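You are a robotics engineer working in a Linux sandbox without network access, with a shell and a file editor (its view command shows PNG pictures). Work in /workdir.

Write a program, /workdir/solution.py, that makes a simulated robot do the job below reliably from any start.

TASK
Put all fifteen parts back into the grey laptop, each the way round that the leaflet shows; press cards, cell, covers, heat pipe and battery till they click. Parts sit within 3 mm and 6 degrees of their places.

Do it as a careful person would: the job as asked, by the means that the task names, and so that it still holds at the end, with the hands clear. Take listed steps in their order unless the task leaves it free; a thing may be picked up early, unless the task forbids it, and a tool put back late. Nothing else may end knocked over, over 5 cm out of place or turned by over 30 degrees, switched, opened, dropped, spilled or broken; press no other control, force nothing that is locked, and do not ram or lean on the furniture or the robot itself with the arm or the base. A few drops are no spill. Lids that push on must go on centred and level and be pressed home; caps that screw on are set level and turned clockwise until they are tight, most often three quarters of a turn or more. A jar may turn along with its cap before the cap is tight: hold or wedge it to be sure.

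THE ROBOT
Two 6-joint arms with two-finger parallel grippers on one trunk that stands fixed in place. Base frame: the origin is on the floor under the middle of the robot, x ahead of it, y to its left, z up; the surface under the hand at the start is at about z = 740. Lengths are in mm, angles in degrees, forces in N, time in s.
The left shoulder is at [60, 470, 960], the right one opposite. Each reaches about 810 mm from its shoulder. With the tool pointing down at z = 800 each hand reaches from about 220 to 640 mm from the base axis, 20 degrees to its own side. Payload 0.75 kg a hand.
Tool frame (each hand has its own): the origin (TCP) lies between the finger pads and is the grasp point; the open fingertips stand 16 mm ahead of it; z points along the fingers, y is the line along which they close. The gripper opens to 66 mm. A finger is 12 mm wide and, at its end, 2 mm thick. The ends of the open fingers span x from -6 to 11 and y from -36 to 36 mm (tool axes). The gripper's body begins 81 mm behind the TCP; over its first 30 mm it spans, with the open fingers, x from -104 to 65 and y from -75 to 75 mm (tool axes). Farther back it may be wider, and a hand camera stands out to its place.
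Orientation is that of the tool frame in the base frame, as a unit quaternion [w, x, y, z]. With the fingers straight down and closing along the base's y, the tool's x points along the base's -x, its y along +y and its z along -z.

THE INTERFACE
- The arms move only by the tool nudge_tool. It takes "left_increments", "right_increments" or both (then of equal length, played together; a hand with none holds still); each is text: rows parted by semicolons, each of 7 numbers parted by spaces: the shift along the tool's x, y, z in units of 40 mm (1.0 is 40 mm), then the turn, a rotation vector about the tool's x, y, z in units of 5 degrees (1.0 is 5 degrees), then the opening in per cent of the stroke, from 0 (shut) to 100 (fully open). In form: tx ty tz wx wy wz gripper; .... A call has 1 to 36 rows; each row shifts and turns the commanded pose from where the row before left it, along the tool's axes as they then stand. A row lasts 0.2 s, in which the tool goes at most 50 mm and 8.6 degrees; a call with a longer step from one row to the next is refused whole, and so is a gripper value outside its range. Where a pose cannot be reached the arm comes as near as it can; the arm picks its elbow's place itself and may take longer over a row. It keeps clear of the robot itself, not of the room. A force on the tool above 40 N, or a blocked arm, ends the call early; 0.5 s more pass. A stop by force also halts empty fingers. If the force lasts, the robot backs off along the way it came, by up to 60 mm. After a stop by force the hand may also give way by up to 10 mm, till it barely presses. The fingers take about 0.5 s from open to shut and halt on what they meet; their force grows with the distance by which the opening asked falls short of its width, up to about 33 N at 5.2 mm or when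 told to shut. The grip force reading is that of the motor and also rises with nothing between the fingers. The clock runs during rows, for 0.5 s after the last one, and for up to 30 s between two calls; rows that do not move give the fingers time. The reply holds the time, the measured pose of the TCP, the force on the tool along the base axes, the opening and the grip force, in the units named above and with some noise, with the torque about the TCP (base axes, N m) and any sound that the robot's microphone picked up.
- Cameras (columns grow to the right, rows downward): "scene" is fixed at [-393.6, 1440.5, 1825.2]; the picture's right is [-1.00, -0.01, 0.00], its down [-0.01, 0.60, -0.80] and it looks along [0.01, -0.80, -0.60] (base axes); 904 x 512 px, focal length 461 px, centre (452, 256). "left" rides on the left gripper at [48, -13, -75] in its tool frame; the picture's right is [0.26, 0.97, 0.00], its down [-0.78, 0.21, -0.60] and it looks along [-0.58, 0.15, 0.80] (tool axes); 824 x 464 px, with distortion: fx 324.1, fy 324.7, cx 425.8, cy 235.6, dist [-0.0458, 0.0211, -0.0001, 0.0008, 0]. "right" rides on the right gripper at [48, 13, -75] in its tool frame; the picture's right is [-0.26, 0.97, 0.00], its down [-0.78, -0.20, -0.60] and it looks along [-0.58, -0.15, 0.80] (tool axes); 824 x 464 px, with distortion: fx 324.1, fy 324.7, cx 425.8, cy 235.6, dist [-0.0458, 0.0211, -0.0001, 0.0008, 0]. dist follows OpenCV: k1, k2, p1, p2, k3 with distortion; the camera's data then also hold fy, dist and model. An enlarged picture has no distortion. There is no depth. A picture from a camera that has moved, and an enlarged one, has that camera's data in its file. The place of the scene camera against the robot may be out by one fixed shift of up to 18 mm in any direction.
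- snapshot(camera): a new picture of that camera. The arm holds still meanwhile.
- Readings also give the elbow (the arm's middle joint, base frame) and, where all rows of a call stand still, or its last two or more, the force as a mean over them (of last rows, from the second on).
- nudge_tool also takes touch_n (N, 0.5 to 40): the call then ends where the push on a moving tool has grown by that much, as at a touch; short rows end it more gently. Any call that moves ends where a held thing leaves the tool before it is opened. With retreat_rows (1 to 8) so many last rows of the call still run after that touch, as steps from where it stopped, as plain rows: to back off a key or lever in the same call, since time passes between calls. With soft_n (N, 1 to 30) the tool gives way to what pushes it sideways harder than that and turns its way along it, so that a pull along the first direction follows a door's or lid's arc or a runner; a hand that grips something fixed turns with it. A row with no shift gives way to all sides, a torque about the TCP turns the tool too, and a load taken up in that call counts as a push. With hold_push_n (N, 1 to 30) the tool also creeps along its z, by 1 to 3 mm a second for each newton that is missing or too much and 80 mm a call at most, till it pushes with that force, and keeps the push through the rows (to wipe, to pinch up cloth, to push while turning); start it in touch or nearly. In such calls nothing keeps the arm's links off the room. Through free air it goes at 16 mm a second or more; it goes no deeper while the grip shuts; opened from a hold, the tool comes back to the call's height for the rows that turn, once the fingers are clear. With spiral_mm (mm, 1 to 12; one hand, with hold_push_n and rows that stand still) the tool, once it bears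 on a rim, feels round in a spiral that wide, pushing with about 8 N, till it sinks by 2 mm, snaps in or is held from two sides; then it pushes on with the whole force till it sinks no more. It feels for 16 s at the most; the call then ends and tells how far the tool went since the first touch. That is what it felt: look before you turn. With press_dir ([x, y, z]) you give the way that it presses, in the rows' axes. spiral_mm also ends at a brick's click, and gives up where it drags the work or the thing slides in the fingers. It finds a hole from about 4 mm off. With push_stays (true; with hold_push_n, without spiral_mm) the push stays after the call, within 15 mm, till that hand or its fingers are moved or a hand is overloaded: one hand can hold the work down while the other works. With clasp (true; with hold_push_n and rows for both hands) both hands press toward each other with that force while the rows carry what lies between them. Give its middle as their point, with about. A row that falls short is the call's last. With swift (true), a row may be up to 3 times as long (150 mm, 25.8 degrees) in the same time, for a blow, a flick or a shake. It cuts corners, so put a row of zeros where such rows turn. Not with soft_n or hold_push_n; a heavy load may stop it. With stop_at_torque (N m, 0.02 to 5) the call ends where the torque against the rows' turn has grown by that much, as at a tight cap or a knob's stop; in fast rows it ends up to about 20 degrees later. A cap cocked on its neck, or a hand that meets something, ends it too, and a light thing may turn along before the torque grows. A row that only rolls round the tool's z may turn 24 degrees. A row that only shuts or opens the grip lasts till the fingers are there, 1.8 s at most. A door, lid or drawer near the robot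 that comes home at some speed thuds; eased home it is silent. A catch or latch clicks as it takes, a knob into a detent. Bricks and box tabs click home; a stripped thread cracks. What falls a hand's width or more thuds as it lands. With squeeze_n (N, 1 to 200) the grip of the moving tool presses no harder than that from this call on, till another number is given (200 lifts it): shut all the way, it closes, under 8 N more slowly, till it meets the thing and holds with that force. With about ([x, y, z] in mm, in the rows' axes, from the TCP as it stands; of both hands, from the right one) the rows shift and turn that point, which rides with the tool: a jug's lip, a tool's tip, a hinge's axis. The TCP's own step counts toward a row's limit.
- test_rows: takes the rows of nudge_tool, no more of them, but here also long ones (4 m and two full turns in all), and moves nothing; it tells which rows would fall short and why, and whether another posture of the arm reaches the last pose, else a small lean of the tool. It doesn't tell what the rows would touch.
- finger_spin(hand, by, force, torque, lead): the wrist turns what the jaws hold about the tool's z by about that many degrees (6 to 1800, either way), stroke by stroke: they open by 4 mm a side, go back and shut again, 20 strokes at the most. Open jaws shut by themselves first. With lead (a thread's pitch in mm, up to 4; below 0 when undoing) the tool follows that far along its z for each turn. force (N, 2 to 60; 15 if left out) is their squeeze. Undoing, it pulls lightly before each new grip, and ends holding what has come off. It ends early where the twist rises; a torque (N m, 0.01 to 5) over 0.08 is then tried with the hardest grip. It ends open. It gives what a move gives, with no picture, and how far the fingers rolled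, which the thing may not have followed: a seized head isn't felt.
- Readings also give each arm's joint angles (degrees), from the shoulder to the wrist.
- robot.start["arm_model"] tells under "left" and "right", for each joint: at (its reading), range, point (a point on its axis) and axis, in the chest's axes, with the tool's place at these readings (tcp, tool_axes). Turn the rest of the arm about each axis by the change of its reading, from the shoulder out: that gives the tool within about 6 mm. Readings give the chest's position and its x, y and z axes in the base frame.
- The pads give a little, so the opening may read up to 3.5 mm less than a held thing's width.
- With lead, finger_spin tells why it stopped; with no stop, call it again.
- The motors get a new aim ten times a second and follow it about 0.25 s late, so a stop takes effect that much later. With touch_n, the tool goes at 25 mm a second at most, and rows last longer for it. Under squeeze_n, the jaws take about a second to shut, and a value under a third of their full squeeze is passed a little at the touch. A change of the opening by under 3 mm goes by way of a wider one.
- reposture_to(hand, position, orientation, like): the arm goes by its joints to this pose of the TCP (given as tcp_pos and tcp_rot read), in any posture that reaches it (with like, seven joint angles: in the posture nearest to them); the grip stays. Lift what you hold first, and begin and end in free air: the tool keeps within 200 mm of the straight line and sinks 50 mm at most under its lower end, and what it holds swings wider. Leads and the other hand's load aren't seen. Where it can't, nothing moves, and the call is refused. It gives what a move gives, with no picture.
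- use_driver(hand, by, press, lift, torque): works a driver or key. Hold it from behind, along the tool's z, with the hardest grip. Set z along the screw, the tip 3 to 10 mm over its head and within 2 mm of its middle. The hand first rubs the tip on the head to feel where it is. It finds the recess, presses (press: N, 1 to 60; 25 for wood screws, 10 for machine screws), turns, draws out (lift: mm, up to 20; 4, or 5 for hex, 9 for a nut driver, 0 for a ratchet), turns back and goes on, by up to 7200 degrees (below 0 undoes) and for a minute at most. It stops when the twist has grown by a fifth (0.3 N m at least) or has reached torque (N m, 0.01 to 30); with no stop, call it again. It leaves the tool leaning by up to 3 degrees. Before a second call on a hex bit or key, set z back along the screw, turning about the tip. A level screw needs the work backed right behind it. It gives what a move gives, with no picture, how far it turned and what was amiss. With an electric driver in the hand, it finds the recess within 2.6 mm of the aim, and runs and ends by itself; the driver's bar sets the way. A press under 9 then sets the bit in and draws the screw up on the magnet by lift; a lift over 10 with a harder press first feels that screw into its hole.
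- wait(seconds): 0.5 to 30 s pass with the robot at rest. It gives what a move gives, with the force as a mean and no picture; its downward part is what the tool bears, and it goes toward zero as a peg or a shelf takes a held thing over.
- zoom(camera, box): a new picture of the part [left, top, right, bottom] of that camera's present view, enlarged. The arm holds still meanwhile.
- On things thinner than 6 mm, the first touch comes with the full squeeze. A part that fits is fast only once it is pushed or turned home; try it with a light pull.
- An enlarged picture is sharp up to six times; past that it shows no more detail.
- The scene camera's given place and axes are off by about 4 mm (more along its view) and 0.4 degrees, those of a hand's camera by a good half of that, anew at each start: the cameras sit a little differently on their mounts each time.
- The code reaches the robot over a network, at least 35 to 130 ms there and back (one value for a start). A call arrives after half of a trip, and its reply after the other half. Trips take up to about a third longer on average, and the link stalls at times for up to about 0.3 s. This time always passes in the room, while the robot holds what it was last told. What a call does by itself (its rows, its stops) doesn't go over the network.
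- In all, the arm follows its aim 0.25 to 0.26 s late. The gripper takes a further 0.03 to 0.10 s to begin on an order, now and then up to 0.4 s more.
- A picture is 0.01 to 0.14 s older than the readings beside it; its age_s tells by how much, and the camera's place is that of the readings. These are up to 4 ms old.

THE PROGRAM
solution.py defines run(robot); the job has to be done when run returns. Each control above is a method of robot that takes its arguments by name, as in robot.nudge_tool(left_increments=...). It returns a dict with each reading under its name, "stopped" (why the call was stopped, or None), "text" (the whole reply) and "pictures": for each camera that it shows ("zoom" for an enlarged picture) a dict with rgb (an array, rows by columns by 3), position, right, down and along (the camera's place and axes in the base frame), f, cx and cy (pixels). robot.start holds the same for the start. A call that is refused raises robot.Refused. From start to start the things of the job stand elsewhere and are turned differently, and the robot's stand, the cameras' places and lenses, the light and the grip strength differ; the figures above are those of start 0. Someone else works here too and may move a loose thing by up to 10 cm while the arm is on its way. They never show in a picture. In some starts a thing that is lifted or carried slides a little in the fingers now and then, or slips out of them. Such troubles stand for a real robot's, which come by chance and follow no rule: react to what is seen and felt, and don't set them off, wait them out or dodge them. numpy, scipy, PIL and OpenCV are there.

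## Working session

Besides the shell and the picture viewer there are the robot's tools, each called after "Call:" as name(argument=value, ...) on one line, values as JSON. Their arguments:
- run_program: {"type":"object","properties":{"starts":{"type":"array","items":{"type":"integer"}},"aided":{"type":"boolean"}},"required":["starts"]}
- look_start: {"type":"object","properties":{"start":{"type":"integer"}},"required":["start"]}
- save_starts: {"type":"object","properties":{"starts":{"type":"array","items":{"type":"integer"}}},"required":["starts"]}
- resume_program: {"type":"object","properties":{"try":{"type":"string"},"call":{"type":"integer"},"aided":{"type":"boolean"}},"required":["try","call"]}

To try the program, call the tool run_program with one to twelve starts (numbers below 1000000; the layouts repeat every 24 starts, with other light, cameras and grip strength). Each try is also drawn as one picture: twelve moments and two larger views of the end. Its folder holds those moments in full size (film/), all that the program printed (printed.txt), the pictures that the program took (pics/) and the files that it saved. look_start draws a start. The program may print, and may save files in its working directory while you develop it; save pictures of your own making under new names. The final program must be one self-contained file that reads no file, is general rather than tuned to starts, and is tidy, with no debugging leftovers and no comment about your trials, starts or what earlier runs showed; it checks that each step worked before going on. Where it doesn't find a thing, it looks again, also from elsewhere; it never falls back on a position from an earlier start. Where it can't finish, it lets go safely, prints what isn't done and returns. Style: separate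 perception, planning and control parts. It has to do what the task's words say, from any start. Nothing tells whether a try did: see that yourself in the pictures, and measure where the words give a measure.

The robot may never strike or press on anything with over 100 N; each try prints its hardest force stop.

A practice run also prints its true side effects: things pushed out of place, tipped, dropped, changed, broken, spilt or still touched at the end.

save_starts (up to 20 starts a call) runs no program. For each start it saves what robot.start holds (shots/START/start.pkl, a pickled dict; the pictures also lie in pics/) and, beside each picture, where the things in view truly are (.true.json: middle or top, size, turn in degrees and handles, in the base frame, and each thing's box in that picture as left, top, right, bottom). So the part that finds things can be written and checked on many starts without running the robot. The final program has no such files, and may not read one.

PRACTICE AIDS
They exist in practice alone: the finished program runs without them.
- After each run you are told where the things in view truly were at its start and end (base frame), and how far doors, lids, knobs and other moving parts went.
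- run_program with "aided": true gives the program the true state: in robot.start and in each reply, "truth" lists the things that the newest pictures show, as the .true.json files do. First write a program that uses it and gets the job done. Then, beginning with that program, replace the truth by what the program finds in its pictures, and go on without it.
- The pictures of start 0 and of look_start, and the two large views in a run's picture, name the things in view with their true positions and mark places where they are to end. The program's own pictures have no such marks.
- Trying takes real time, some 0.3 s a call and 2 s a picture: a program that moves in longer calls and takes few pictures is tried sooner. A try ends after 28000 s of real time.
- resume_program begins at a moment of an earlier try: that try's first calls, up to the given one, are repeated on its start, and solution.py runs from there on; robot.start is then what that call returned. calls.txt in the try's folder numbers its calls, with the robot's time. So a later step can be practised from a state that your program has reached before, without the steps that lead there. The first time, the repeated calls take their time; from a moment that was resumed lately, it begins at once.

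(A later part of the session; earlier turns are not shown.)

```bash
cd /workdir && cat src/35_calib.py src/40_scene.py
```

```text
# ---------------------------------------------------------------- perception: calibration

def finger_edges(lens, mount, gap, size):
    """The outline of both fingers near their tips, which stands dark against whatever lies behind."""
    points, normals = [], []
    for blade in finger_pieces(gap, [FINGER_BLADE]):
        pixels = project(lens, inv(mount), blade)
        hull = cv2.convexHull(pixels.astype(np.float32), returnPoints=False)[:, 0]
        for a, b in zip(hull, np.roll(hull, -1)):
            along = pixels[b] - pixels[a]
            line = np.linspace(blade[a], blade[b], int(norm(blade[b] - blade[a]) * 2) + 2)[1:-1]
            points += [point for point in line if point[2] > -15]
            normals += [np.array([along[1], -along[0]]) / norm(along)] * (len(points) - len(normals))
    points, normals = np.array(points), np.array(normals)
    pixels = project(lens, inv(mount), points)
    inside = ((pixels > 8) & (pixels < np.array(size) - 8)).all(1)
    count = inside.sum()
    return Edges(points[inside], pixels[inside], normals[inside], -np.ones((count, 3)), np.zeros((count, 3)),
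                 np.zeros(count, bool), np.ones(count))


def calibrate_mount(arm, views):
    """Find where the camera truly sits, from the fingers in pictures that share one framing."""
    image, lens, gap = np.mean([view.image for view in views], axis=0), views[0].lens, views[0].gap
    size, logs = image.shape[1::-1], np.log(image.mean(2) + 10)
    edges = finger_edges(lens, arm.mount, gap, size)

    def contrast(mount):
        pixels = project(lens, inv(mount), edges.points)
        sides = sample(logs, pixels[:, None] + np.array([-3, 3])[:, None] * edges.normals[:, None], beyond=np.nan)
        return np.nansum(np.minimum(sides[:, 1] - sides[:, 0], 0.5))

    trials = itertools.product(np.arange(-9, 9.1, 0.75), np.arange(-9, 9.1, 0.75), (-6, -3, 0, 3, 6))
    guess = mount = max((arm.mount @ shift(*by) for by in trials), key=contrast)
    for reach in (3, 1.5, 1):
        camera_tool, _ = align(image, lens, inv(mount), finger_edges(lens, mount, gap, size), reach, inv(guess),
                               np.array([5, 5, 5, 0.1, 0.1, 0.1]))
        mount = inv(camera_tool)
    arm.mount = mount


def calibrate_joints(arms, sightings, world_laptop):
    """Fit the arms' joint offsets and the laptop's pose to (view, camera_laptop) pairs.

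    Returns the pose and, for each pair, by how many mm it disagrees.
    """
    marks = np.array([[x, y, 0] for x in (-120, 120) for y in (-80, 80)])
    spread = np.r_[np.tile([1.0, 1.0, 1.0, 3.0, 3.0, 3.0], len(arms)), 50, 50, 3, 10]

    def unpack(values):
        return dict(zip(arms, values[:-4].reshape(-1, 6))), world_laptop @ shift(*values[-4:-1]) @ turn(z=values[-1])

    def misses(values):
        offsets, laptop = unpack(values)
        return np.array([apply(forward(view.arm.side, view.joints + offsets[view.arm]) @ view.arm.mount @ seen, marks)
                         - apply(laptop, marks) for view, seen in sightings])

    best = least_squares(lambda values: np.r_[misses(values).ravel() / 1.2, values / spread],
                         np.zeros(len(spread)), loss='soft_l1').x
    offsets, laptop = unpack(best)
    for arm in arms:
        arm.offsets = offsets[arm]
    return laptop, np.linalg.norm(misses(best), axis=2).mean(1)

# ---------------------------------------------------------------- perception: the scene

TABLE, BOARD, LAPTOP_LEVEL, PEDESTAL = 740.0, 745.0, 751.3, 752.0
WORKPLACE = (590, 330)    # how far to the side of the laptop, and before or behind it, a part of it may lie
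LEAFLET_HALF, LEAFLET_RISE, LEAFLET_LEAN = 213.0, 257.0, 153.0


@dataclass(eq=False)
class Part:
    model: Model
    pose: np.ndarray


def merit(view, model, sighting):
    """How well a sighting matches the model: a true one comes to 0.5 or more."""
    if sighting.length < 0.9 * sum(model.size[:2]) or tilt_of(sighting.pose) > 40:
        return 0.0
    return sighting.support - colour_error(view, model.prisms, sighting.pose)


def backing(sighting):
    return sighting.support * (sighting.length > 45)


def twin_turn(model):
    """The turn after which a part's outline looks the same."""
    return 360 if model is HEAT_PIPE else 90 if model.size[0] == model.size[1] else 180


def search(view, model, plane, extent, swing, count):
    """The parts of one kind in a picture, best first, as (merit, sighting)."""
    found, twin = [], twin_turn(model)
    for guess in candidates(view, model, plane, extent, min(swing, twin / 2), count):
        first = fit(view, model.prisms, guess, (5, 5, 4, 3, 3, 5), 3)
        turns = np.arange(twin, model.period, twin) if swing > twin / 2 and first.support > 0.35 else []
        others = [fit(view, model.prisms, guess @ turn(z=angle), (5, 5, 4, 3, 3, 5), 3) for angle in turns]
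        found.append(max(((merit(view, model, s), s) for s in [first] + others), key=lambda pair: pair[0]))
    return sorted(found, key=lambda pair: -pair[0])


def sight(view, model, guess, doubt, covers=()):
    """Measure a part in a close picture. It lies within about doubt (mm) of the guess and is seldom tilted from it."""
    steady = fit(view, model.prisms, guess, (doubt, doubt, doubt, 0.7, 0.7, 4), doubt, covers)
    others = [fit(view, model.prisms, steady.pose, (doubt, doubt, doubt, 6, 6, 4), 2.5, covers)]
    if max(steady.support, others[0].support) < 0.85:
        for start in candidates(view, model, guess, (8 + 2 * doubt, 8 + 2 * doubt), 12, 2):
            steady = max(steady, fit(view, model.prisms, start, (3, 3, 5, 0.7, 0.7, 4), 3, covers), key=backing)
            others.append(fit(view, model.prisms, start, (3, 3, 5, 6, 6, 4), 3, covers))
    tilted = max(others, key=backing)
    return tilted if backing(tilted) > backing(steady) + 0.06 else steady


def identify(view, model, guess):
    """The pose of a part near the guess, whichever way round it lies, or None."""
    twin = twin_turn(model)
    sightings = [sight(view, model, guess @ turn(z=angle), 6) for angle in np.arange(0, model.period or 1, twin)]
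    value, best = max(((merit(view, model, s), s) for s in sightings), key=lambda pair: pair[0])
    return best.pose if value > 0.45 else None


def overlap(a, b):
    """Whether the middle of either part lies within the other."""
    return any((np.abs(apply(inv(one.pose), other.pose[:3, 3])[:2]) < np.array(one.model.size[:2]) / 2).all()
               for one, other in ((a, b), (b, a)))


def find_laptop(view, around, prisms=LAPTOP.prisms, extent=(200, 200), swing=25, covers=()):
    model = Model('laptop', LAPTOP.size, prisms)
    guesses = candidates(view, model, around, extent, swing, 3) or [around]
    return max((fit(view, prisms, guess, (20, 20, 20, 5, 5, 5), 10, covers) for guess in guesses),
               key=lambda sighting: sighting.support)


def find_leaflet(views, world_laptop):
    """The pose of the middle of the leaflet's lower edge: a pale sheet that leans back behind the laptop."""
    across, up = np.linspace(-LEAFLET_HALF, LEAFLET_HALF, 20), np.linspace(20, 120, 8)
    slope = np.array([0, LEAFLET_LEAN, LEAFLET_RISE]) / math.hypot(LEAFLET_LEAN, LEAFLET_RISE)
    inside = [[x, 0, 0] + 8 * slope for x in across]
    outside = [[x, -12, 0] for x in across]
    for way, height in itertools.product((-1, 1), up):
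        inside.append([way * (LEAFLET_HALF - 8), 0, 0] + height * slope)
        outside.append([way * (LEAFLET_HALF + 12), 0, 0] + height * slope)
    feet = np.array([[x, y, TABLE - LAPTOP_LEVEL] for x in range(-160, 161, 5) for y in range(150, 281, 5)])
    scores = np.zeros(len(feet))
    for view in views:
        pale = np.where(view.hidden, np.nan, (view.image.min(2) + 5) / (view.image.max(2) + 5)).astype(np.float32)
        a, b = (sample(pale, view.pixels(world_laptop, feet[:, None] + points), beyond=(np.nan,)) for points in (inside, outside))
        scores += np.nansum(a - b, axis=1)
    return world_laptop @ shift(*feet[cv2.blur(scores.reshape(65, -1), (3, 3)).argmax()])


class Scene:
    """What is known of the laptop, the parts in it and the parts that are still loose."""

    def __init__(self, laptop):
        self.laptop, self.leaflet = laptop, laptop @ shift(0, 175, TABLE - LAPTOP_LEVEL)
        self.loose, self.seated = [], {}    # seated: for each filled bay, the part's pose in the laptop's frame

    @property
    def level(self):
        """The laptop's pose on the level table; the measured one carries the errors of the arm that saw it."""
        return shift(*self.laptop[:2, 3], LAPTOP_LEVEL) @ turn(z=yaw_of(self.laptop))

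    def settled(self, measured):
        """A part's measured pose as it counts for planning."""
        if self.in_laptop(measured[:3, 3]):
            return self.level @ inv(self.laptop) @ measured
        return shift(*measured[:2, 3], np.clip(measured[2, 3] + 2, TABLE, PEDESTAL)) @ turn(z=yaw_of(measured))

    def laptop_prisms(self, without=None):
        return LAPTOP.prisms + [prism.moved(lying) for bay, lying in self.seated.items() if bay is not without
                                for prism in bay.model.prisms]

    def missing(self, model):
        """How many parts of a kind are neither seated nor known to lie somewhere."""
        return (sum(bay.model is model and bay not in self.seated for bay in BAYS)
                - sum(part.model is model for part in self.loose))

    def wanted(self):
        """The kinds of part that are missing."""
        return [model for model in dict.fromkeys(bay.model for bay in BAYS) if self.missing(model) > 0]

    def in_laptop(self, position):
        return (np.abs(apply(inv(self.laptop), position)[:2]) < np.array(LAPTOP.size[:2]) / 2).all()

    def covers(self):
        return [(part.model, part.pose) for part in self.loose if self.in_laptop(part.pose[:3, 3])]

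    def track_laptop(self, view, covers=(), without=None):
        """Measure the laptop anew in a close picture; tells whether it was found there."""
        prisms, covers = self.laptop_prisms(without), list(covers) + self.covers()
        best = Sighting(self.laptop)
        for by in ((0, 0), (5, 0), (-5, 0), (0, 5), (0, -5)):
            if best.support < 0.75:
                best = max(best, fit(view, prisms, self.level @ shift(*by), (4, 4, 2, 0.5, 0.5, 1), 5, covers), key=backing)
        self.support = best.support, best.length
        if best.support > 0.55:
            self.laptop = best.pose
        return best.support > 0.55

    def discover(self, views, models):
        """Add the missing parts of these kinds that the pictures show."""
        found = []
        for view, model in itertools.product(views, models):
            eye, ahead = view.camera[:3, 3], view.camera[:3, :3] @ np.linalg.inv(view.lens) @ [412, 230, 1]
            middle = eye + ahead * (BOARD - eye[2]) / ahead[2]
            plane = shift(*middle[:2], BOARD + 2) @ turn(z=np.degrees(np.arctan2(view.camera[1, 0], view.camera[0, 0])))
            reach = norm(middle - eye) / view.lens[0, 0] * np.array([412, 260])
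            for value, sighting in search(view, model, plane, reach, 180, 1 + 2 * self.missing(model)):
                place = np.abs(apply(inv(self.laptop), sighting.pose[:3, 3])[:2])
                if value > 0.58 and (place < WORKPLACE).all():
                    found.append((value * sighting.length ** 0.25, Part(model, self.settled(sighting.pose))))
        taken = [Part(bay.model, self.laptop @ lying) for bay, lying in self.seated.items()]
        for _, part in sorted(found, key=lambda pair: -pair[0]):
            if (self.missing(part.model) > 0 and not any(overlap(part, other) for other in self.loose)
                    and not any(overlap(part, other) and other.model is part.model for other in taken)):
                self.loose.append(part)
        return found
```

```bash
cd /workdir && cat src/50_plan.py src/55_grasp.py
```

```text
# ---------------------------------------------------------------- planning: postures and paths

PLATFORM_FRONT, PLATFORM_TOP, BASE_RADIUS = 175.0, 833.0, 100.0
# Points on the gripper's body, the block opposite its camera, the camera and the wrist, in the tool's frame.
GRIPPER = np.array([[x, y, z] for xs, ys, zs in (
    ((-35, -2, 30), np.linspace(-75, 75, 11), (-81, -111)), ((-104, -85, -60), (-24, -8, 8, 24), (-81, -125)),
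    ((50, 70), np.linspace(-38, 38, 6), (-72, -125)), ((-45, 45), (-45, 45), (-200,)))
    for x in xs for y in ys for z in zs], float)
FINGER_SKIN = np.array([[x, y, 15.2 - back] for back in (0, 2, 5, 10, 20, 35) for y in (0, 1.5 + 0.38 * back)
                        for x in np.linspace(-0.9 - 0.32 * back, 9.1 + 0.21 * back, 5)])
FINGERTIP = FINGER_BLADE[[2, 0]]    # the two corners of a tip, the second on the camera's side
CARRYING_ROOM = 16.0
FOLD = np.array([0, -0.5, 1, 0, -0.5, 0])    # the change of the joints that draws the hand in


def posture(side, tool):
    """The joint angles for a pose of the tool, or None where the arm cannot take it."""
    q = inverse(side, tool)
    return None if q is None or (q < LOWEST_JOINTS).any() or (q > HIGHEST_JOINTS).any() else q


def pose_error(tool, goal, point):
    """The shift of a point of the tool and the turn, in the base's axes, that take the tool to the goal."""
    return np.r_[apply(goal, point) - apply(tool, point), rotvec(goal @ inv(tool))]


def jacobian(side, q, point):
    return np.array([pose_error(forward(side, q), forward(side, q + 0.01 * axis), point) for axis in np.eye(6)]).T / 0.01


def nearest_posture(side, tool, near, point):
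    """The posture for a pose of the tool; at the arm's limits the tool leans so that the point still gets there."""
    q = posture(side, tool)
    if q is not None and abs(q[5] - near[5]) < 120:
        return q
    return least_squares(lambda q: pose_error(forward(side, q), tool, point) * [1, 1, 1, 0.2, 0.2, 0.6],
                         np.clip(near, LOWEST_JOINTS, HIGHEST_JOINTS), bounds=(LOWEST_JOINTS, HIGHEST_JOINTS)).x


def bearing(side, point):
    """The direction from an arm's shoulder to a point."""
    return math.degrees(math.atan2(point[1] - SHOULDER[side][1], point[0] - SHOULDER[side][0]))


def viewpoint(side, mount, target, distance, heading):
    """A posture that shows target in the part of the picture above the fingers, from as steeply as it can."""
    upright = facing(heading, 16.0) @ shift(*-apply(mount, distance * np.array([0, -0.33, 0.94])))
    outward = bearing(side, target)
    for lean in (0, -10, 10, -20, 20, -30, -40):
        tool = shift(*target) @ turn(z=outward) @ turn(y=lean) @ turn(z=-outward) @ upright
        q, body = posture(side, tool), apply(tool, GRIPPER)
        if q is not None and np.linalg.norm(body[:, :2] - SHOULDER[side][:2], axis=1).min() > BASE_RADIUS + 10:
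            return q
    return None


def spaced(side, start, end, step):
    """Joint angles from start (left out) to end, so close that the tool goes step mm at most between them."""
    for count in itertools.count(1):
        path = np.linspace(start, end, count + 1)
        tools = [forward(side, q) for q in path]
        moves = (inv(a) @ b for a, b in zip(tools, tools[1:]))
        if all(norm(move[:3, 3]) <= step and norm(rotvec(move)) <= step * 0.18 for move in moves):
            return list(path[1:])


def raised(side, q, height):
    """The posture with the hand so much higher, by the shoulder alone."""
    reach = norm(forward(side, q)[:2, 3] - SHOULDER[side][:2])
    return q - np.eye(6)[1] * np.degrees(height / reach)


class Relief:
    """The heights of everything that the hands could meet, on a millimetre grid."""
    CORNER, CELLS = np.array([0, -850]), np.array([1100, 1700])

    def __init__(self, scene, without=None):
        self.heights = np.full(self.CELLS[::-1], TABLE - 10, np.float32)
        fixtures = scene.laptop_prisms() + LAPTOP_RIM + NEIGHBOURS + [post for bay in BAYS for post in bay.guides]
        shapes = [apply(scene.level, prism.corners()) for prism in fixtures]
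        shapes += [apply(part.pose, prism.corners()) for part in scene.loose if part is not without
                   for prism in part.model.prisms]
        shapes += [apply(scene.leaflet, block(-LEAFLET_HALF - 6, LEAFLET_HALF + 6, share * LEAFLET_LEAN - 6, 200,
                                              0, (share + 0.03) * LEAFLET_RISE, WHITE).corners())
                   for share in np.arange(0, 1, 0.03)]
        for corners in sorted(shapes, key=lambda corners: corners[:, 2].max()):
            paint(self.heights, corners[:, :2] - self.CORNER, float(corners[:, 2].max()))
        self.near = cv2.dilate(self.heights, np.ones((3, 3)))
        self.around = np.maximum(cv2.dilate(self.heights, np.ones((17, 17))), PEDESTAL)
        self.around[:, :int(PLATFORM_FRONT + 4 - self.CORNER[0])] = PLATFORM_TOP
        for x, y, z in SHOULDER.values():
            paint(self.around, disc(x, y, BASE_RADIUS, 0, 0, GREY).outline - self.CORNER, z + 100)

    def under(self, heights, points):
        columns, rows = np.clip(np.round(points[:, :2]).astype(int) - self.CORNER, 0, self.CELLS - 1).T
        return heights[rows, columns]

    def room(self, heights, points):
        return float((points[:, 2] - self.under(heights, points)).min())

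    def crowding(self, tool, opening):
        """What it costs to bring the hand to a pose; infinite where it would hit something."""
        fingers = self.room(self.near, apply(tool, np.vstack(finger_pieces(opening, [FINGER_SKIN]))))
        body = self.room(self.around, apply(tool, GRIPPER))
        return math.inf if fingers < -1.5 or body < 3 else max(0, 0.8 - fingers) + max(0, 9 - body) / 3


def route(side, start, end, relief, load, step):
    """A low path between two postures that keeps the hand and its load (points in the tool's frame) clear."""
    points, plain = np.vstack([GRIPPER, load]), np.array([start] + spaced(side, start, end, step))
    arch = np.sin(np.linspace(0, np.pi, len(plain))).clip(0) ** 0.6
    options = []
    for fold in (0, 12, 25, 45, -15):
        path = np.clip(plain + fold * arch[:, None] * FOLD, LOWEST_JOINTS, HIGHEST_JOINTS)
        lifts = np.zeros(len(path))
        for k, q in enumerate(path):
            while lifts[k] < 400 and relief.room(
                    relief.around, apply(forward(side, raised(side, q, lifts[k])), points)) < CARRYING_ROOM:
                lifts[k] += 4 + lifts[k] / 10
        lifts = np.max([np.r_[lifts[1:], 0], lifts, np.r_[0, lifts[:-1]]], axis=0)
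        lifts = np.minimum(np.maximum.accumulate(lifts), np.maximum.accumulate(lifts[::-1])[::-1])
        options.append((lifts.max() + abs(fold), [raised(side, q, lift) for q, lift in zip(path, lifts)]))
        if lifts.max() < 25:
            break
    return min(options, key=lambda option: option[0])[1] + [end]

# ---------------------------------------------------------------- planning: grasps

PITCHES = (-33, -27, -21, -14, -7, 0, 7, 14, 21, 27, 32, 35, 37.5)
JAW_MARGIN = 4.5
TIPPINGS = (0, 5, 10, 15, 20, 25, 30)
STOPOVER_COST = 5.0
# Places in the laptop where a part may be set down, to be taken by the other hand or another grasp.
STOPOVERS = [(s * x, y) for s in (-1, 1) for x, y in (
    (79, -69), (71, -69), (22, -74), (137, -72), (121, 65), (125, 20), (56, 80), (50, 29))] + [(0, -70), (0, 29)]


@dataclass(eq=False)
class Grasp:
    part_tool: np.ndarray
    hold: Hold
    cost: float


@dataclass
class Pick:
    cost: float
    side: str = None
    grasp: Grasp = None
    spin: float = 0.0    # the turn about the part's z that the grasp is taken with


@dataclass
class Put:
    cost: float
    lying: np.ndarray = None      # the part's pose in the laptop's frame
    standing: np.ndarray = None   # and its pose as it is let go, which may be tipped on an edge
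    final: bool = False


def touching(heading, pitch):
    """The tool with the lowest part of its fingertips on the origin."""
    lean = facing(heading, pitch)
    corners = apply(lean, FINGERTIP)
    share = np.clip(0.5 - pitch / 70, 0, 1)
    x, y, _ = (1 - share) * corners[0] + share * corners[1]
    return shift(-x, -y, -corners[:, 2].min()) @ lean


@functools.cache
def grasps_of(model):
    return [Grasp(shift(*hold.middle, hold.height) @ turn(z=hold.heading) @ shift(x=offset) @ touching(flip, pitch), hold,
                  hold.cost + ((pitch - 16) / 22) ** 2 + 3 * abs(offset) / model.radius)
            for hold in model.holds for flip in (0, 180) for pitch in PITCHES
            for offset in np.unique(np.linspace(-hold.span, hold.span, 5))]


def jaws_for(hold, skew=0.0):
    """The opening with which to come down round a part."""
    return min(hold.width / math.cos(math.radians(skew)) + 2 * JAW_MARGIN + abs(skew) / 3, STROKE)


def strain(side, tool):
    """What a pose of the tool costs the arm, counting the poses just above it; infinite if it cannot take them."""
    q = posture(side, tool)
    if q is None or posture(side, shift(z=25) @ tool) is None:
        return math.inf
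    return float(np.maximum(0, 1 - np.minimum(q - LOWEST_JOINTS, HIGHEST_JOINTS - q) / 12).sum())


def tipped(model, lying, angle):
    """A part's pose in the laptop when it stands on its near edge, tipped toward the robot."""
    way = math.copysign(1, lying[1, 1])
    edge = shift(y=-way * model.prisms[0].outline[:, 1].max())
    return lying @ edge @ turn(x=way * angle) @ inv(edge)


class Errand:
    """The planner for bringing one part to its bay, directly or by way of a stopover."""

    def __init__(self, scene, part, bay):
        self.laptop, self.part, self.model, self.bay = scene.level, part, part.model, bay
        self.relief = Relief(scene, without=part)

    def reach_cost(self, side, tool, opening):
        cost = strain(side, tool)
        return cost if cost == math.inf else cost + self.relief.crowding(tool, opening)

    def final_put(self, side, part_tool, width):
        seats = [self.bay.seat @ turn(z=spin) for spin in ((0, 180) if self.model.period < 360 else (0,))]
        best = Put(math.inf)
        for angle, seat in itertools.product(TIPPINGS, seats):
            if angle / 2 < best.cost:
                standing = tipped(self.model, seat, angle)
                cost = angle / 2 + self.reach_cost(side, self.laptop @ standing @ part_tool, width + 3)
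                best = min(best, Put(cost, seat, standing, True), key=lambda put: put.cost)
        return best

    def resting(self, x, y, yaw):
        """The pose in which the part would lie steadily at a place in the laptop, or None."""
        half = np.array(self.model.size[:2]) / 2
        foot = np.array(list(itertools.product(*[np.linspace(-h, h, int(h)) for h in half], [0])))
        place = self.laptop @ shift(x, y) @ turn(z=yaw)
        heights = self.relief.under(self.relief.heights, apply(place, foot))
        border = self.relief.under(self.relief.near, apply(place, foot * np.r_[1 + 2 / half, 1]))
        bearing_points = foot[heights > heights.max() - 0.5, :2].astype(np.float32)
        if border.max() > heights.max() + 0.5 or cv2.pointPolygonTest(cv2.convexHull(bearing_points), (0, 0), True) < 7:
            return None
        return shift(x, y, heights.max() - LAPTOP_LEVEL) @ turn(z=yaw)

    def stopovers(self):
        """Where the part could be set down, with the cost of going on from there; cheapest first."""
        finishes = [(grasp.cost + self.final_put(side, grasp.part_tool, grasp.hold.width).cost, side, grasp)
                    for side in SHOULDER for grasp in grasps_of(self.model)]
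        finishes = sorted((finish for finish in finishes if finish[0] < math.inf), key=lambda finish: finish[0])[:8]
        puts = []
        for (x, y), yaw in itertools.product(STOPOVERS if finishes else [], range(0, 360, 15)):
            if (lying := self.resting(x, y, yaw)) is not None:
                onward = min(cost + self.reach_cost(side, self.laptop @ lying @ grasp.part_tool, jaws_for(grasp.hold))
                             for cost, side, grasp in finishes)
                puts.append(Put(STOPOVER_COST + onward, lying, lying))
        return sorted(puts, key=lambda put: put.cost)

    def best_put(self, side, part_tool, width, limit=math.inf):
        """Where a hand should bring the part that it holds so."""
        best = self.final_put(side, part_tool, width)
        for stopover in self.stopovers if min(best.cost, limit) > STOPOVER_COST else []:
            if stopover.cost >= min(best.cost, limit):
                break
            cost = stopover.cost + self.reach_cost(side, self.laptop @ stopover.lying @ part_tool, width + 3)
            best = min(best, Put(cost, stopover.lying, stopover.lying), key=lambda put: put.cost)
        return best

    def best_pick(self, tried):
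        """The hand and grasp with which to take the part: askew if need be, and unlike the picks already tried."""
        spins = np.arange(0, 360, 30) if self.model.period == 0 else (0,)
        picks = []
        for side, grasp, spin in itertools.product(SHOULDER, grasps_of(self.model), spins):
            skews = (0,) if self.model.period == 0 or grasp.hold.width > 55 else (0, -12, 12) + (-24, 24) * (grasp.hold.width < 45)
            for skew in skews:
                repeats = sum(pick.side == side and pick.grasp is grasp for pick in tried)
                cost = grasp.cost + abs(skew) / 5 + repeats + self.reach_cost(
                    side, self.part.pose @ turn(z=spin + skew) @ grasp.part_tool, jaws_for(grasp.hold, skew))
                picks.append(Pick(cost, side, grasp, spin + skew))
        best = Pick(math.inf)
        for pick in sorted(picks, key=lambda pick: pick.cost):
            if pick.cost >= best.cost:
                break
            pick.cost += self.best_put(pick.side, pick.grasp.part_tool, pick.grasp.hold.width, best.cost - pick.cost).cost
            best = min(best, pick, key=lambda pick: pick.cost)
        return best

    def widest_jaws(self, pick):
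        """The opening with which to come down round the part: wider than needed where there is room."""
        tool, hold = self.part.pose @ turn(z=pick.spin) @ pick.grasp.part_tool, pick.grasp.hold
        needed = jaws_for(hold, wrap(pick.spin) * (self.model.period > 0))
        openings = np.minimum(needed + np.array([0, 2, 4, 6]), STROKE)
        costs = np.maximum.accumulate([self.relief.crowding(tool, opening) for opening in openings])
        return float(openings[costs <= costs[0] + 0.1][-1])

    def best_press(self, point, arm):
        """The hand and its pose for pressing on a point with shut fingertips, if possible the arm that is there."""
        options = []
        for side, heading, pitch in itertools.product(SHOULDER, range(0, 360, 20), PITCHES):
            tool = shift(*point) @ touching(heading, pitch)
            cost = ((pitch - 12) / 15) ** 2 + self.reach_cost(side, shift(z=1) @ tool, 0)
            options.append((cost + (norm(rotvec(inv(arm.tool) @ tool)) / 60 if side == arm.side else 4), side, tool))
        cost, side, tool = min(options, key=lambda option: option[0])
        if cost == math.inf:
            raise Trouble(f'the {self.model.name} cannot be pressed')
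        return side, tool
```

```bash
cd /workdir && cat src/60_control.py src/70_job.py
```

```text
# ---------------------------------------------------------------- control

PLAY = np.array([0.3, 2.7, 0.55, 0.42, 0.5, 0.6])          # how far a joint's aim must swing back before it reverses
SCATTER = np.array([0.08, 0.1, 0.08, 0.15, 0.12, 0.2])     # by how much a joint misses a small step
STIFFNESS = np.array([43, 265, 227, 10.4, 37, 10.4])       # N m per radian
ALL_JOINTS, SHOULDER_ONLY = np.ones(6, bool), np.arange(6) == 1
WIDE_FRAME, FULL_FRAME = [190, 0, 660, 264], [0, 0, 824, 464]


class Arm:
    """One arm with its gripper and camera. Poses and joint angles are true ones: readings plus offsets."""

    def __init__(self, robot, side):
        self.robot, self.side = robot, side
        self.offsets = np.zeros(6)
        self.take_readings(robot.start)
        self.aim, self.opening = self.read.copy(), STROKE
        self.sag = np.array([0.05, -0.9, 0.5, 0.0, 0.0, 0.0])    # aim less reading in the middle of the play
        self.way = np.zeros(6)                                   # the way each joint last moved
        self.snaps, self.halted = 0, False
        picture = robot.start['pictures'][side]
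        self.mount = self.given_mount = inv(forward(side, self.read)) @ camera_pose(picture)

    def take_readings(self, reply):
        rotation = Rotation.from_quat(reply[self.side + '_tcp_rot'], scalar_first=True).as_matrix()
        self.read = inverse(self.side, pose(reply[self.side + '_tcp_pos'], rotation))
        if self.read is None:
            self.read = np.delete(reply[self.side + '_joint angles'], 2)
        self.gap, self.reply = reply[self.side + '_finger_gap'], reply

    def holds(self, width):
        return self.opening == 0 and self.gap > width / 2

    @property
    def joints(self):
        return self.read + self.offsets

    @property
    def tool(self):
        return forward(self.side, self.joints)

    def look(self, frame=FULL_FRAME):
        picture = self.robot.zoom(camera=self.side, box=frame)['pictures']['zoom']
        read = inverse(self.side, camera_pose(picture) @ inv(self.given_mount))
        self.read = self.read if read is None else read
        return View(picture, self, self.read, self.gap)

    def send(self, aims, rest=0):
        """Play aims for the joints as rows, and then some rows of rest."""
        steps = []
        for aim in aims:
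            for q in spaced(self.side, self.aim, aim, 47.0):
                steps.append(inv(forward(self.side, self.aim)) @ forward(self.side, q))
                self.aim = q
        rows = [' '.join(f'{value:.5f}' for value in (*step[:3, 3] / 40, *rotvec(step) / 5, self.opening / STROKE * 100))
                for step in steps + [np.eye(4)] * rest]
        for first in range(0, len(rows), 36):
            reply = self.robot.nudge_tool(**{self.side + '_increments': ';'.join(rows[first:first + 36])})
            self.take_readings(reply)
            self.snaps += 'snap' in str(reply.get('heard'))
            if reply['stopped']:
                self.aim, self.halted = self.read + self.sag, True
                raise Trouble(reply['stopped'])

    def regain(self):
        """After a stop the robot's aim is not known: give it a new one outright. The hand must be in free air."""
        if self.halted:
            self.aim = np.clip(self.read + self.sag, LOWEST_JOINTS, HIGHEST_JOINTS)
            tool = forward(self.side, self.aim)
            self.take_readings(self.robot.reposture_to(
                hand=self.side, position=tool[:3, 3].tolist(), like=np.insert(self.aim, 2, 0).tolist(),
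                orientation=Rotation.from_matrix(tool[:3, :3]).as_quat(scalar_first=True).tolist()))
            self.halted = False

    def follow(self, path, rest=1, moving=ALL_JOINTS, free=True):
        """Go through joint angles, leading the moving joints by their friction; free: the hand touches nothing."""
        aims, last, way = [], self.joints, np.zeros(6)
        for q in path:
            way = np.where(moving & (np.abs(q - last) > 0.02), np.sign(q - last), way)
            aims.append(np.where(moving, q - self.offsets, self.read) + self.sag + way * PLAY / 2)
            last = q
        self.send(aims, rest)
        self.way = np.where(way != 0, way, self.way)
        if free:
            lag = self.aim - self.read
            self.sag = np.where(way != 0, lag - way * PLAY / 2, np.clip(self.sag, lag - PLAY / 2, lag + PLAY / 2))

    def go(self, q, step=45.0, free=True):
        self.follow(spaced(self.side, self.joints, q, step), free=free)

    def reach(self, tool, point, step=20.0, free=True):
        self.go(nearest_posture(self.side, tool, self.joints, point), step, free)

    def creep(self, goal, point, weights, tolerance, tries=4):
        """Bring the tool to a near pose, each time by the joints that promise the least miss.

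        weights turns a pose_error into the misses that count, in mm. Returns the miss that is left.
        """
        for left in range(tries, -1, -1):
            miss = weights @ pose_error(self.tool, goal, point)
            if norm(miss) < tolerance or not left:
                break
            effects, options = weights @ jacobian(self.side, self.joints, point), []
            for choice in itertools.product((False, True), repeat=6):
                used = effects * choice
                step = np.linalg.solve(used.T @ used + 0.02 * np.eye(6), used.T @ miss)
                scatter = (SCATTER + 0.1 * PLAY * (step * self.way < 0)) * np.linalg.norm(used, axis=0)
                if ((self.joints + step > LOWEST_JOINTS - 3) & (self.joints + step < HIGHEST_JOINTS + 2)).all():
                    options.append((math.hypot(norm(miss - used @ step), norm(scatter)), np.array(choice), step))
            _, choice, step = min(options, key=lambda option: option[0])
            if not choice.any():
                break
            self.follow([self.joints + step], moving=choice)
        return norm(miss)

    def rise(self, height, free=True):
        """Go up, or down, by the shoulder alone."""
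        self.follow(spaced(self.side, self.joints, raised(self.side, self.joints, height), 6.0), 1, SHOULDER_ONLY, free)

    def lean(self, force, point, rest=1):
        """Push straight down with a point of the tool that already touches something."""
        torques = -np.degrees(jacobian(self.side, self.joints, point)[2]) * force / 1000
        aim = self.read + self.sag + SHOULDER_ONLY * PLAY / 2 + np.degrees(torques / STIFFNESS)
        self.send(np.linspace(self.aim, aim, 3)[1:], rest)

    def set_opening(self, opening, rest=3):
        self.opening = float(np.clip(opening, 0, STROKE))
        self.send([], rest)

# ---------------------------------------------------------------- the job

TIP = FINGERTIP.mean(0)
ATTEMPTS = 8
SPOTS = [(u, v) for u in (-480, -290, -100, 100, 290, 480) for v in (-140, 130)]    # of a close search, from the laptop


def weighing(height, tilt, yaw):
    """Weights for Arm.creep: what an error in height (per mm) and in tilt and yaw (per degree) counts for."""
    return np.diag([1, 1, height, tilt, tilt, yaw])


def corners_of(model):
    return np.vstack([prism.corners() for prism in model.prisms])


def deviation(model, wanted, found):
    """How far a part is from a pose: sideways and upward (mm), and turned and tilted (degrees)."""
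    error = inv(wanted) @ found
    return norm(error[:2, 3]), error[2, 3], abs(wrap(yaw_of(error), model.period)) if model.period else 0.0, tilt_of(error)


class Job:
    def __init__(self, robot):
        self.arms = {side: Arm(robot, side) for side in ('right', 'left')}
        self.scene, self.busy = None, None

    # ---- getting about

    def travel(self, arm, end, load=()):
        """Take an arm to a posture, clear of what is known; load: points on what it holds, in the tool's frame."""
        if self.scene is None:
            return arm.go(end)
        fingers = np.vstack(finger_pieces(arm.opening, [FINGERTIP]))
        arm.follow(route(arm.side, arm.joints, end, Relief(self.scene), np.vstack([fingers, *load]), 30.0 if load else 42.0))

    def travel_to(self, arm, tool, load=()):
        near = inverse(arm.side, tool)
        self.travel(arm, nearest_posture(arm.side, tool, arm.joints if near is None else near, TIP), load)

    def back_off(self, arm):
        """Lift the hand off whatever it is at."""
        for _ in range(3):
            try:
                if apply(arm.tool, TIP)[2] < PEDESTAL + 35:
                    arm.reach(shift(z=30) @ arm.tool, TIP, 8, free=not arm.halted)
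                return arm.regain()
            except Trouble as trouble:
                print(f'backing off: {trouble}')

    def park(self, arm):
        outward = -SENSE[arm.side]
        self.travel(arm, viewpoint(arm.side, arm.mount, [400, outward * 520, LAPTOP_LEVEL], 330, -outward * 75))

    def use(self, side):
        """The arm of that side, once the other one is out of its way."""
        if self.busy not in (None, self.arms[side]):
            self.park(self.busy)
        self.busy = self.arms[side]
        return self.busy

    # ---- looking round

    def overlook(self, side, target, distance, heading, load=()):
        """A wide picture of a place, or None if that arm cannot get there."""
        for swerve in (0, 25, -25, 60, -60):
            q = viewpoint(side, self.arms[side].mount, target, distance, heading + swerve)
            if q is not None and (self.scene is None or Relief(self.scene).crowding(forward(side, q), STROKE) == 0):
                self.travel(self.use(side), q, load)
                return self.busy.look(WIDE_FRAME)
        return None

    def survey(self):
        """Find the laptop, calibrate both arms on it, and find the leaflet and the parts."""
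        self.park(self.arms['left'])
        for y in (40, -90, 170):
            view = self.overlook('right', [500, y, LAPTOP_LEVEL], 450, 165)
            first = find_laptop(view, shift(520, y, LAPTOP_LEVEL) @ turn(z=-90))
            if first.support > 0.6:
                break
        else:
            raise Trouble('the laptop is not in sight')
        scene, marks, sweeps = Scene(first.pose), [view], []
        for side in self.arms:
            outward = -SENSE[side]
            for u, v, distance, swing in ((0, -110, 380, 180), (50, -30, 260, 90), (50, -30, 260, -90), (0, -30, 300, -40)):
                target = apply(scene.level, [-outward * u, v, 0])
                marks.append(self.overlook(side, target, distance, bearing(side, target) + outward * swing))
            for u in (250, 420):
                sweeps.append(self.overlook(side, apply(scene.level, [-outward * u, 0, 0]), 450, -outward * 80))
        marks, sweeps, self.scene = [view for view in marks if view], [view for view in sweeps if view], scene
        self.calibrate(marks, sweeps)
        scene.leaflet = find_leaflet(marks + sweeps, scene.laptop)
        scene.discover(marks, [HEAT_PIPE])
        scene.discover(sweeps, scene.wanted())
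        self.seek()

    def calibrate(self, marks, others):
        for arm in self.arms.values():
            calibrate_mount(arm, [view for view in marks + others if view.arm is arm])
        sightings = []
        for view in marks:
            view.locate()
            seen = find_laptop(view, self.scene.level, extent=(70, 70), swing=9)
            if seen.support > 0.6:
                sightings.append((view, inv(view.camera) @ seen.pose))
        self.scene.laptop, _ = calibrate_joints(list(self.arms.values()), sightings, self.scene.level)
        for view in marks + others:
            view.locate()

    def seek(self, near=None):
        """Look from closer at one place after another, the nearest first, till no part is missing."""
        scene = self.scene
        spots = [apply(scene.level, [u, v, -5]) for u, v in SPOTS] + ([] if near is None else [np.r_[near[:2], BOARD]])
        near = self.busy.tool[:3, 3] if near is None else near
        for spot in sorted(spots, key=lambda spot: norm(spot[:2] - near[:2])):
            for side in sorted(self.arms, key=lambda side: norm(spot - SHOULDER[side]) - 150 * (self.arms[side] is self.busy)):
                if scene.wanted() and (view := self.overlook(side, spot, 320, SENSE[side] * 85)):
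                    scene.discover([view], scene.wanted())
                    break

    def refind_laptop(self, arm, model=None, held=None):
        """Look for the laptop from above, perhaps with a part in the hand."""
        scene, load = self.scene, () if model is None else [apply(held, corners_of(model))]
        for u in (0, -90, 90):
            target = apply(scene.level, [u, -20, 0])
            if view := self.overlook(arm.side, target, 380, bearing(arm.side, target) - SENSE[arm.side] * 90, load):
                covers = scene.covers() + ([] if model is None else [(model, view.tool @ held)])
                seen = find_laptop(view, scene.level, scene.laptop_prisms(), (130, 130), 30, covers)
                if seen.support > 0.55:
                    scene.laptop = seen.pose
                    return
        raise Trouble('the laptop is not in sight')

    def measure(self, view, model, guess, doubt):
        sighting = sight(view, model, guess, doubt)
        if backing(sighting) < 0.5:
            raise Trouble(f'the {model.name} is not where it should be')
        return sighting.pose

    def measure_both(self, arm, model, guess, doubt):
        """Measure a part and the laptop below it in one picture; returns the part's pose."""
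        view = arm.look()
        found = self.measure(view, model, guess, doubt)
        if not self.scene.track_laptop(view, [(model, found)]):
            raise Trouble('the laptop is not where it should be')
        return found

    # ---- handling a part

    def approach(self, errand, pick):
        """Bring the open hand over the part and see how it lies; None if that calls for a new plan."""
        arm, part = self.use(pick.side), errand.part
        arm.opening = errand.widest_jaws(pick)
        self.travel_to(arm, shift(z=40) @ part.pose @ turn(z=pick.spin) @ pick.grasp.part_tool)
        lying = identify(arm.look(), part.model, part.pose)
        if lying is None:
            raise Trouble(f'the {part.model.name} is no longer where it was')
        aside, _, turned, _ = deviation(part.model, part.pose, lying)
        part.pose = self.scene.settled(lying)
        return lying if aside < 14 and turned < 10 else None

    def grip(self, arm, model, lying, pick):
        """Come down round the part, take it and lift it; returns its pose in the tool's frame."""
        hold, part_tool = pick.grasp.hold, turn(z=pick.spin) @ pick.grasp.part_tool
        above = shift(z=model.size[2] - hold.height + 5)
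        arm.reach(above @ lying @ part_tool, TIP)
        lying = self.measure(arm.look(), model, lying, 3)
        arm.creep(above @ lying @ part_tool, TIP, weighing(0.25, 0.4, 0.3), 1.5)
        arm.reach(shift(z=0.7) @ lying @ part_tool, TIP, 5)
        lying = self.measure(arm.look(), model, lying, 2)
        arm.creep(lying @ part_tool, TIP, weighing(2, 0.4, 0.3), 2.0, 3)
        held = inv(arm.tool) @ lying
        held[1, 3] = inv(pick.grasp.part_tool)[1, 3]
        arm.set_opening(0, 4)
        if not hold.width - 4 < arm.gap < hold.width + 4:
            raise Trouble(f'the fingers missed the {model.name}')
        arm.reach(shift(z=22) @ arm.tool, TIP, 8)
        view = arm.look()
        return inv(view.tool) @ self.measure(view, model, view.tool @ held @ turn(z=wrap(pick.spin) * (model.period > 0)), 3)

    def land(self, arm, model, held, standing, hover):
        """Set the held part down at a pose in the laptop's frame; returns how it is held then."""
        scene, lever = self.scene, math.radians(min(model.radius, 70))
        for attempt in range(5):
            landing = nearest_posture(arm.side, scene.laptop @ shift(z=1.5) @ standing @ inv(held), arm.joints, held[:3, 3])
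            over = raised(arm.side, landing, hover - 1.5)
            if attempt == 0:
                arm.go(over, 12)
            else:
                weights = weighing(1, 0.35 * lever, lever)
                down = weights @ jacobian(arm.side, arm.joints, held[:3, 3])[:, 1]
                weights = (np.eye(6) - 0.8 * np.outer(down, down) / (down @ down)) @ weights
                arm.creep(forward(arm.side, over), held[:3, 3], weights, 0.7, 5)
                arm.rise(-(inv(scene.laptop @ standing) @ arm.tool @ held)[2, 3] - 1.5, free=False)
            held = inv(arm.tool) @ self.measure_both(arm, model, arm.tool @ held, 2)
            aside, _, turned, _ = deviation(model, scene.laptop @ standing, arm.tool @ held)
            if attempt and aside + turned * lever < 1.5 + 0.4 * attempt:
                break
            if 0 < attempt < 4:
                arm.rise(hover + 1.5)
        return held

    def push(self, arm, point, forces):
        """Press down harder and harder till a snap is heard."""
        before = arm.snaps
        for force in forces:
            if arm.snaps == before:
                arm.lean(force, point)
        arm.lean(0, point, 0)

    def let_go(self, arm, width):
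        arm.set_opening(width + 5)
        arm.reach(shift(z=25) @ arm.tool, TIP, 8)

    def deliver(self, errand, arm, held, width):
        """Carry the held part to its bay or a stopover and let go of it there; returns which."""
        scene, model, bay = self.scene, errand.model, errand.bay
        for _ in range(4):
            put = errand.best_put(arm.side, inv(held), width)
            if put.lying is None:
                break
            try:
                self.travel_to(arm, shift(z=28) @ scene.laptop @ put.standing @ inv(held), [apply(held, corners_of(model))])
                before, held = held, inv(arm.tool) @ self.measure_both(arm, model, arm.tool @ held, 2)
                if norm(pose_error(before, held, np.zeros(3))) > 4:
                    continue
                snaps = arm.snaps
                hover = max(post.high for post in bay.guides) - bay.seat[2, 3] + 3.5 if put.final else 6
                self.land(arm, model, held, put.standing, hover)
                if put.final and bay.presses and arm.snaps == snaps and tilt_of(put.standing) < 6:
                    self.push(arm, TIP, (5, 10))
                self.let_go(arm, width)
                return put
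            except Trouble as trouble:
                if not arm.holds(width):
                    raise
                print(f'{model.name}: {trouble}')
                self.back_off(arm)
                self.refind_laptop(arm, model, held)
                errand = Errand(scene, errand.part, bay)
        self.travel_to(arm, shift(z=25) @ errand.part.pose @ inv(held), [apply(held, corners_of(model))])
        arm.reach(errand.part.pose @ inv(held), TIP, 5, free=False)
        self.let_go(arm, width)
        raise Trouble(f'the {model.name} had to be put back')

    def inspect(self, arm, model, lying):
        """Where a part that should lie so in the laptop truly lies, in the laptop's frame."""
        found = self.measure_both(arm, model, self.scene.laptop @ lying, 3)
        return inv(self.scene.laptop) @ found

    def press(self, errand, arm, lying):
        """Press on the middle of a part with shut fingertips; returns the arm that did."""
        model, scene = errand.model, self.scene
        top = max(prism.high for prism in model.prisms if cv2.pointPolygonTest(prism.outline.astype(np.float32), (0, 0), True) > -4)
        side, tool = errand.best_press(apply(scene.level @ lying, [0, 0, top]), arm)
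        arm, tool = self.use(side), scene.laptop @ inv(scene.level) @ tool
        arm.opening = 0
        self.travel_to(arm, shift(z=25) @ tool)
        arm.go(raised(side, nearest_posture(side, tool, arm.joints, TIP), 6), 10)
        arm.creep(forward(side, raised(side, nearest_posture(side, tool, arm.joints, TIP), 6)), TIP, weighing(0.5, 0.1, 0.1), 1.5)
        snaps = arm.snaps
        arm.rise(tool[2, 3] - arm.tool[2, 3] - 2, free=False)
        if arm.snaps == snaps:
            self.push(arm, TIP, (6, 12, 18, 24))
        arm.reach(shift(z=25) @ arm.tool, TIP, 10)
        arm.set_opening(STROKE)
        return arm

    # ---- one bay after another

    def fetch(self, part, bay, tried):
        """Move a part one stage toward its bay, and seat it if it gets there."""
        scene, model, errand = self.scene, part.model, Errand(self.scene, part, bay)
        pick = errand.best_pick(tried)
        if pick.side is None:
            raise Trouble(f'the {model.name} is out of reach')
        lying = self.approach(errand, pick)
        if lying is None:
            return
        tried.append(pick)
        arm = self.arms[pick.side]
        held = self.grip(arm, model, lying, pick)
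        scene.loose.remove(part)
        snaps = sum(arm.snaps for arm in self.arms.values())
        put = self.deliver(errand, arm, held, pick.grasp.hold.width)
        lying = self.inspect(arm, model, put.lying)
        for _ in range(2):
            clicked = not bay.presses or sum(arm.snaps for arm in self.arms.values()) > snaps
            aside, high, turned, tilt = deviation(model, bay.seat, lying)
            if clicked or not put.final or aside > 3.5 or turned > 7:
                break
            arm = self.press(errand, arm, lying)
            lying = self.inspect(arm, model, put.lying)
        clicked = not bay.presses or sum(arm.snaps for arm in self.arms.values()) > snaps
        aside, high, turned, tilt = deviation(model, bay.seat, lying)
        if clicked and (bay.presses or high < 2 and tilt < 3) and aside < 2.4 and turned < 4.5:
            scene.seated[bay] = bay.seat @ shift(*(inv(bay.seat) @ lying)[:2, 3]) @ turn(z=yaw_of(lying))
        else:
            part.pose = scene.level @ lying
            scene.loose.append(part)

    def refit(self, bay):
        """Try to fill a bay."""
        scene, tried = self.scene, []
        for _ in range(ATTEMPTS):
            parts = [part for part in scene.loose if part.model is bay.model]
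            if bay in scene.seated or not parts:
                return
            part = max(parts, key=lambda part: 1e3 * scene.in_laptop(part.pose[:3, 3])
                       + np.sign(bay.seat[0, 3]) * apply(inv(scene.laptop), part.pose[:3, 3])[0])
            try:
                self.fetch(part, bay, tried)
            except Trouble as trouble:
                print(f'{bay.model.name}: {trouble}')
                self.recover(part)

    def recover(self, part):
        """Free the hand and look for a part that is not where it was thought to be."""
        arm, scene = self.busy, self.scene
        near = part.pose[:3, 3] if part in scene.loose else apply(arm.tool, TIP)
        if arm.opening == 0:
            arm.set_opening(arm.gap + 8)
        self.back_off(arm)
        arm.opening = STROKE
        scene.loose = [other for other in scene.loose if other is not part]
        self.seek(near)


def run(robot):
    job = Job(robot)
    try:
        job.survey()
        for bay in BAYS:
            job.refit(bay)
    except (Trouble, robot.Refused) as trouble:
        print(f'giving up: {trouble}')
    job.park(job.busy)
    left = [bay.model.name for bay in BAYS if job.scene is None or bay not in job.scene.seated]
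    print('not fitted: ' + ', '.join(left) if left else 'all fifteen parts are fitted')
```

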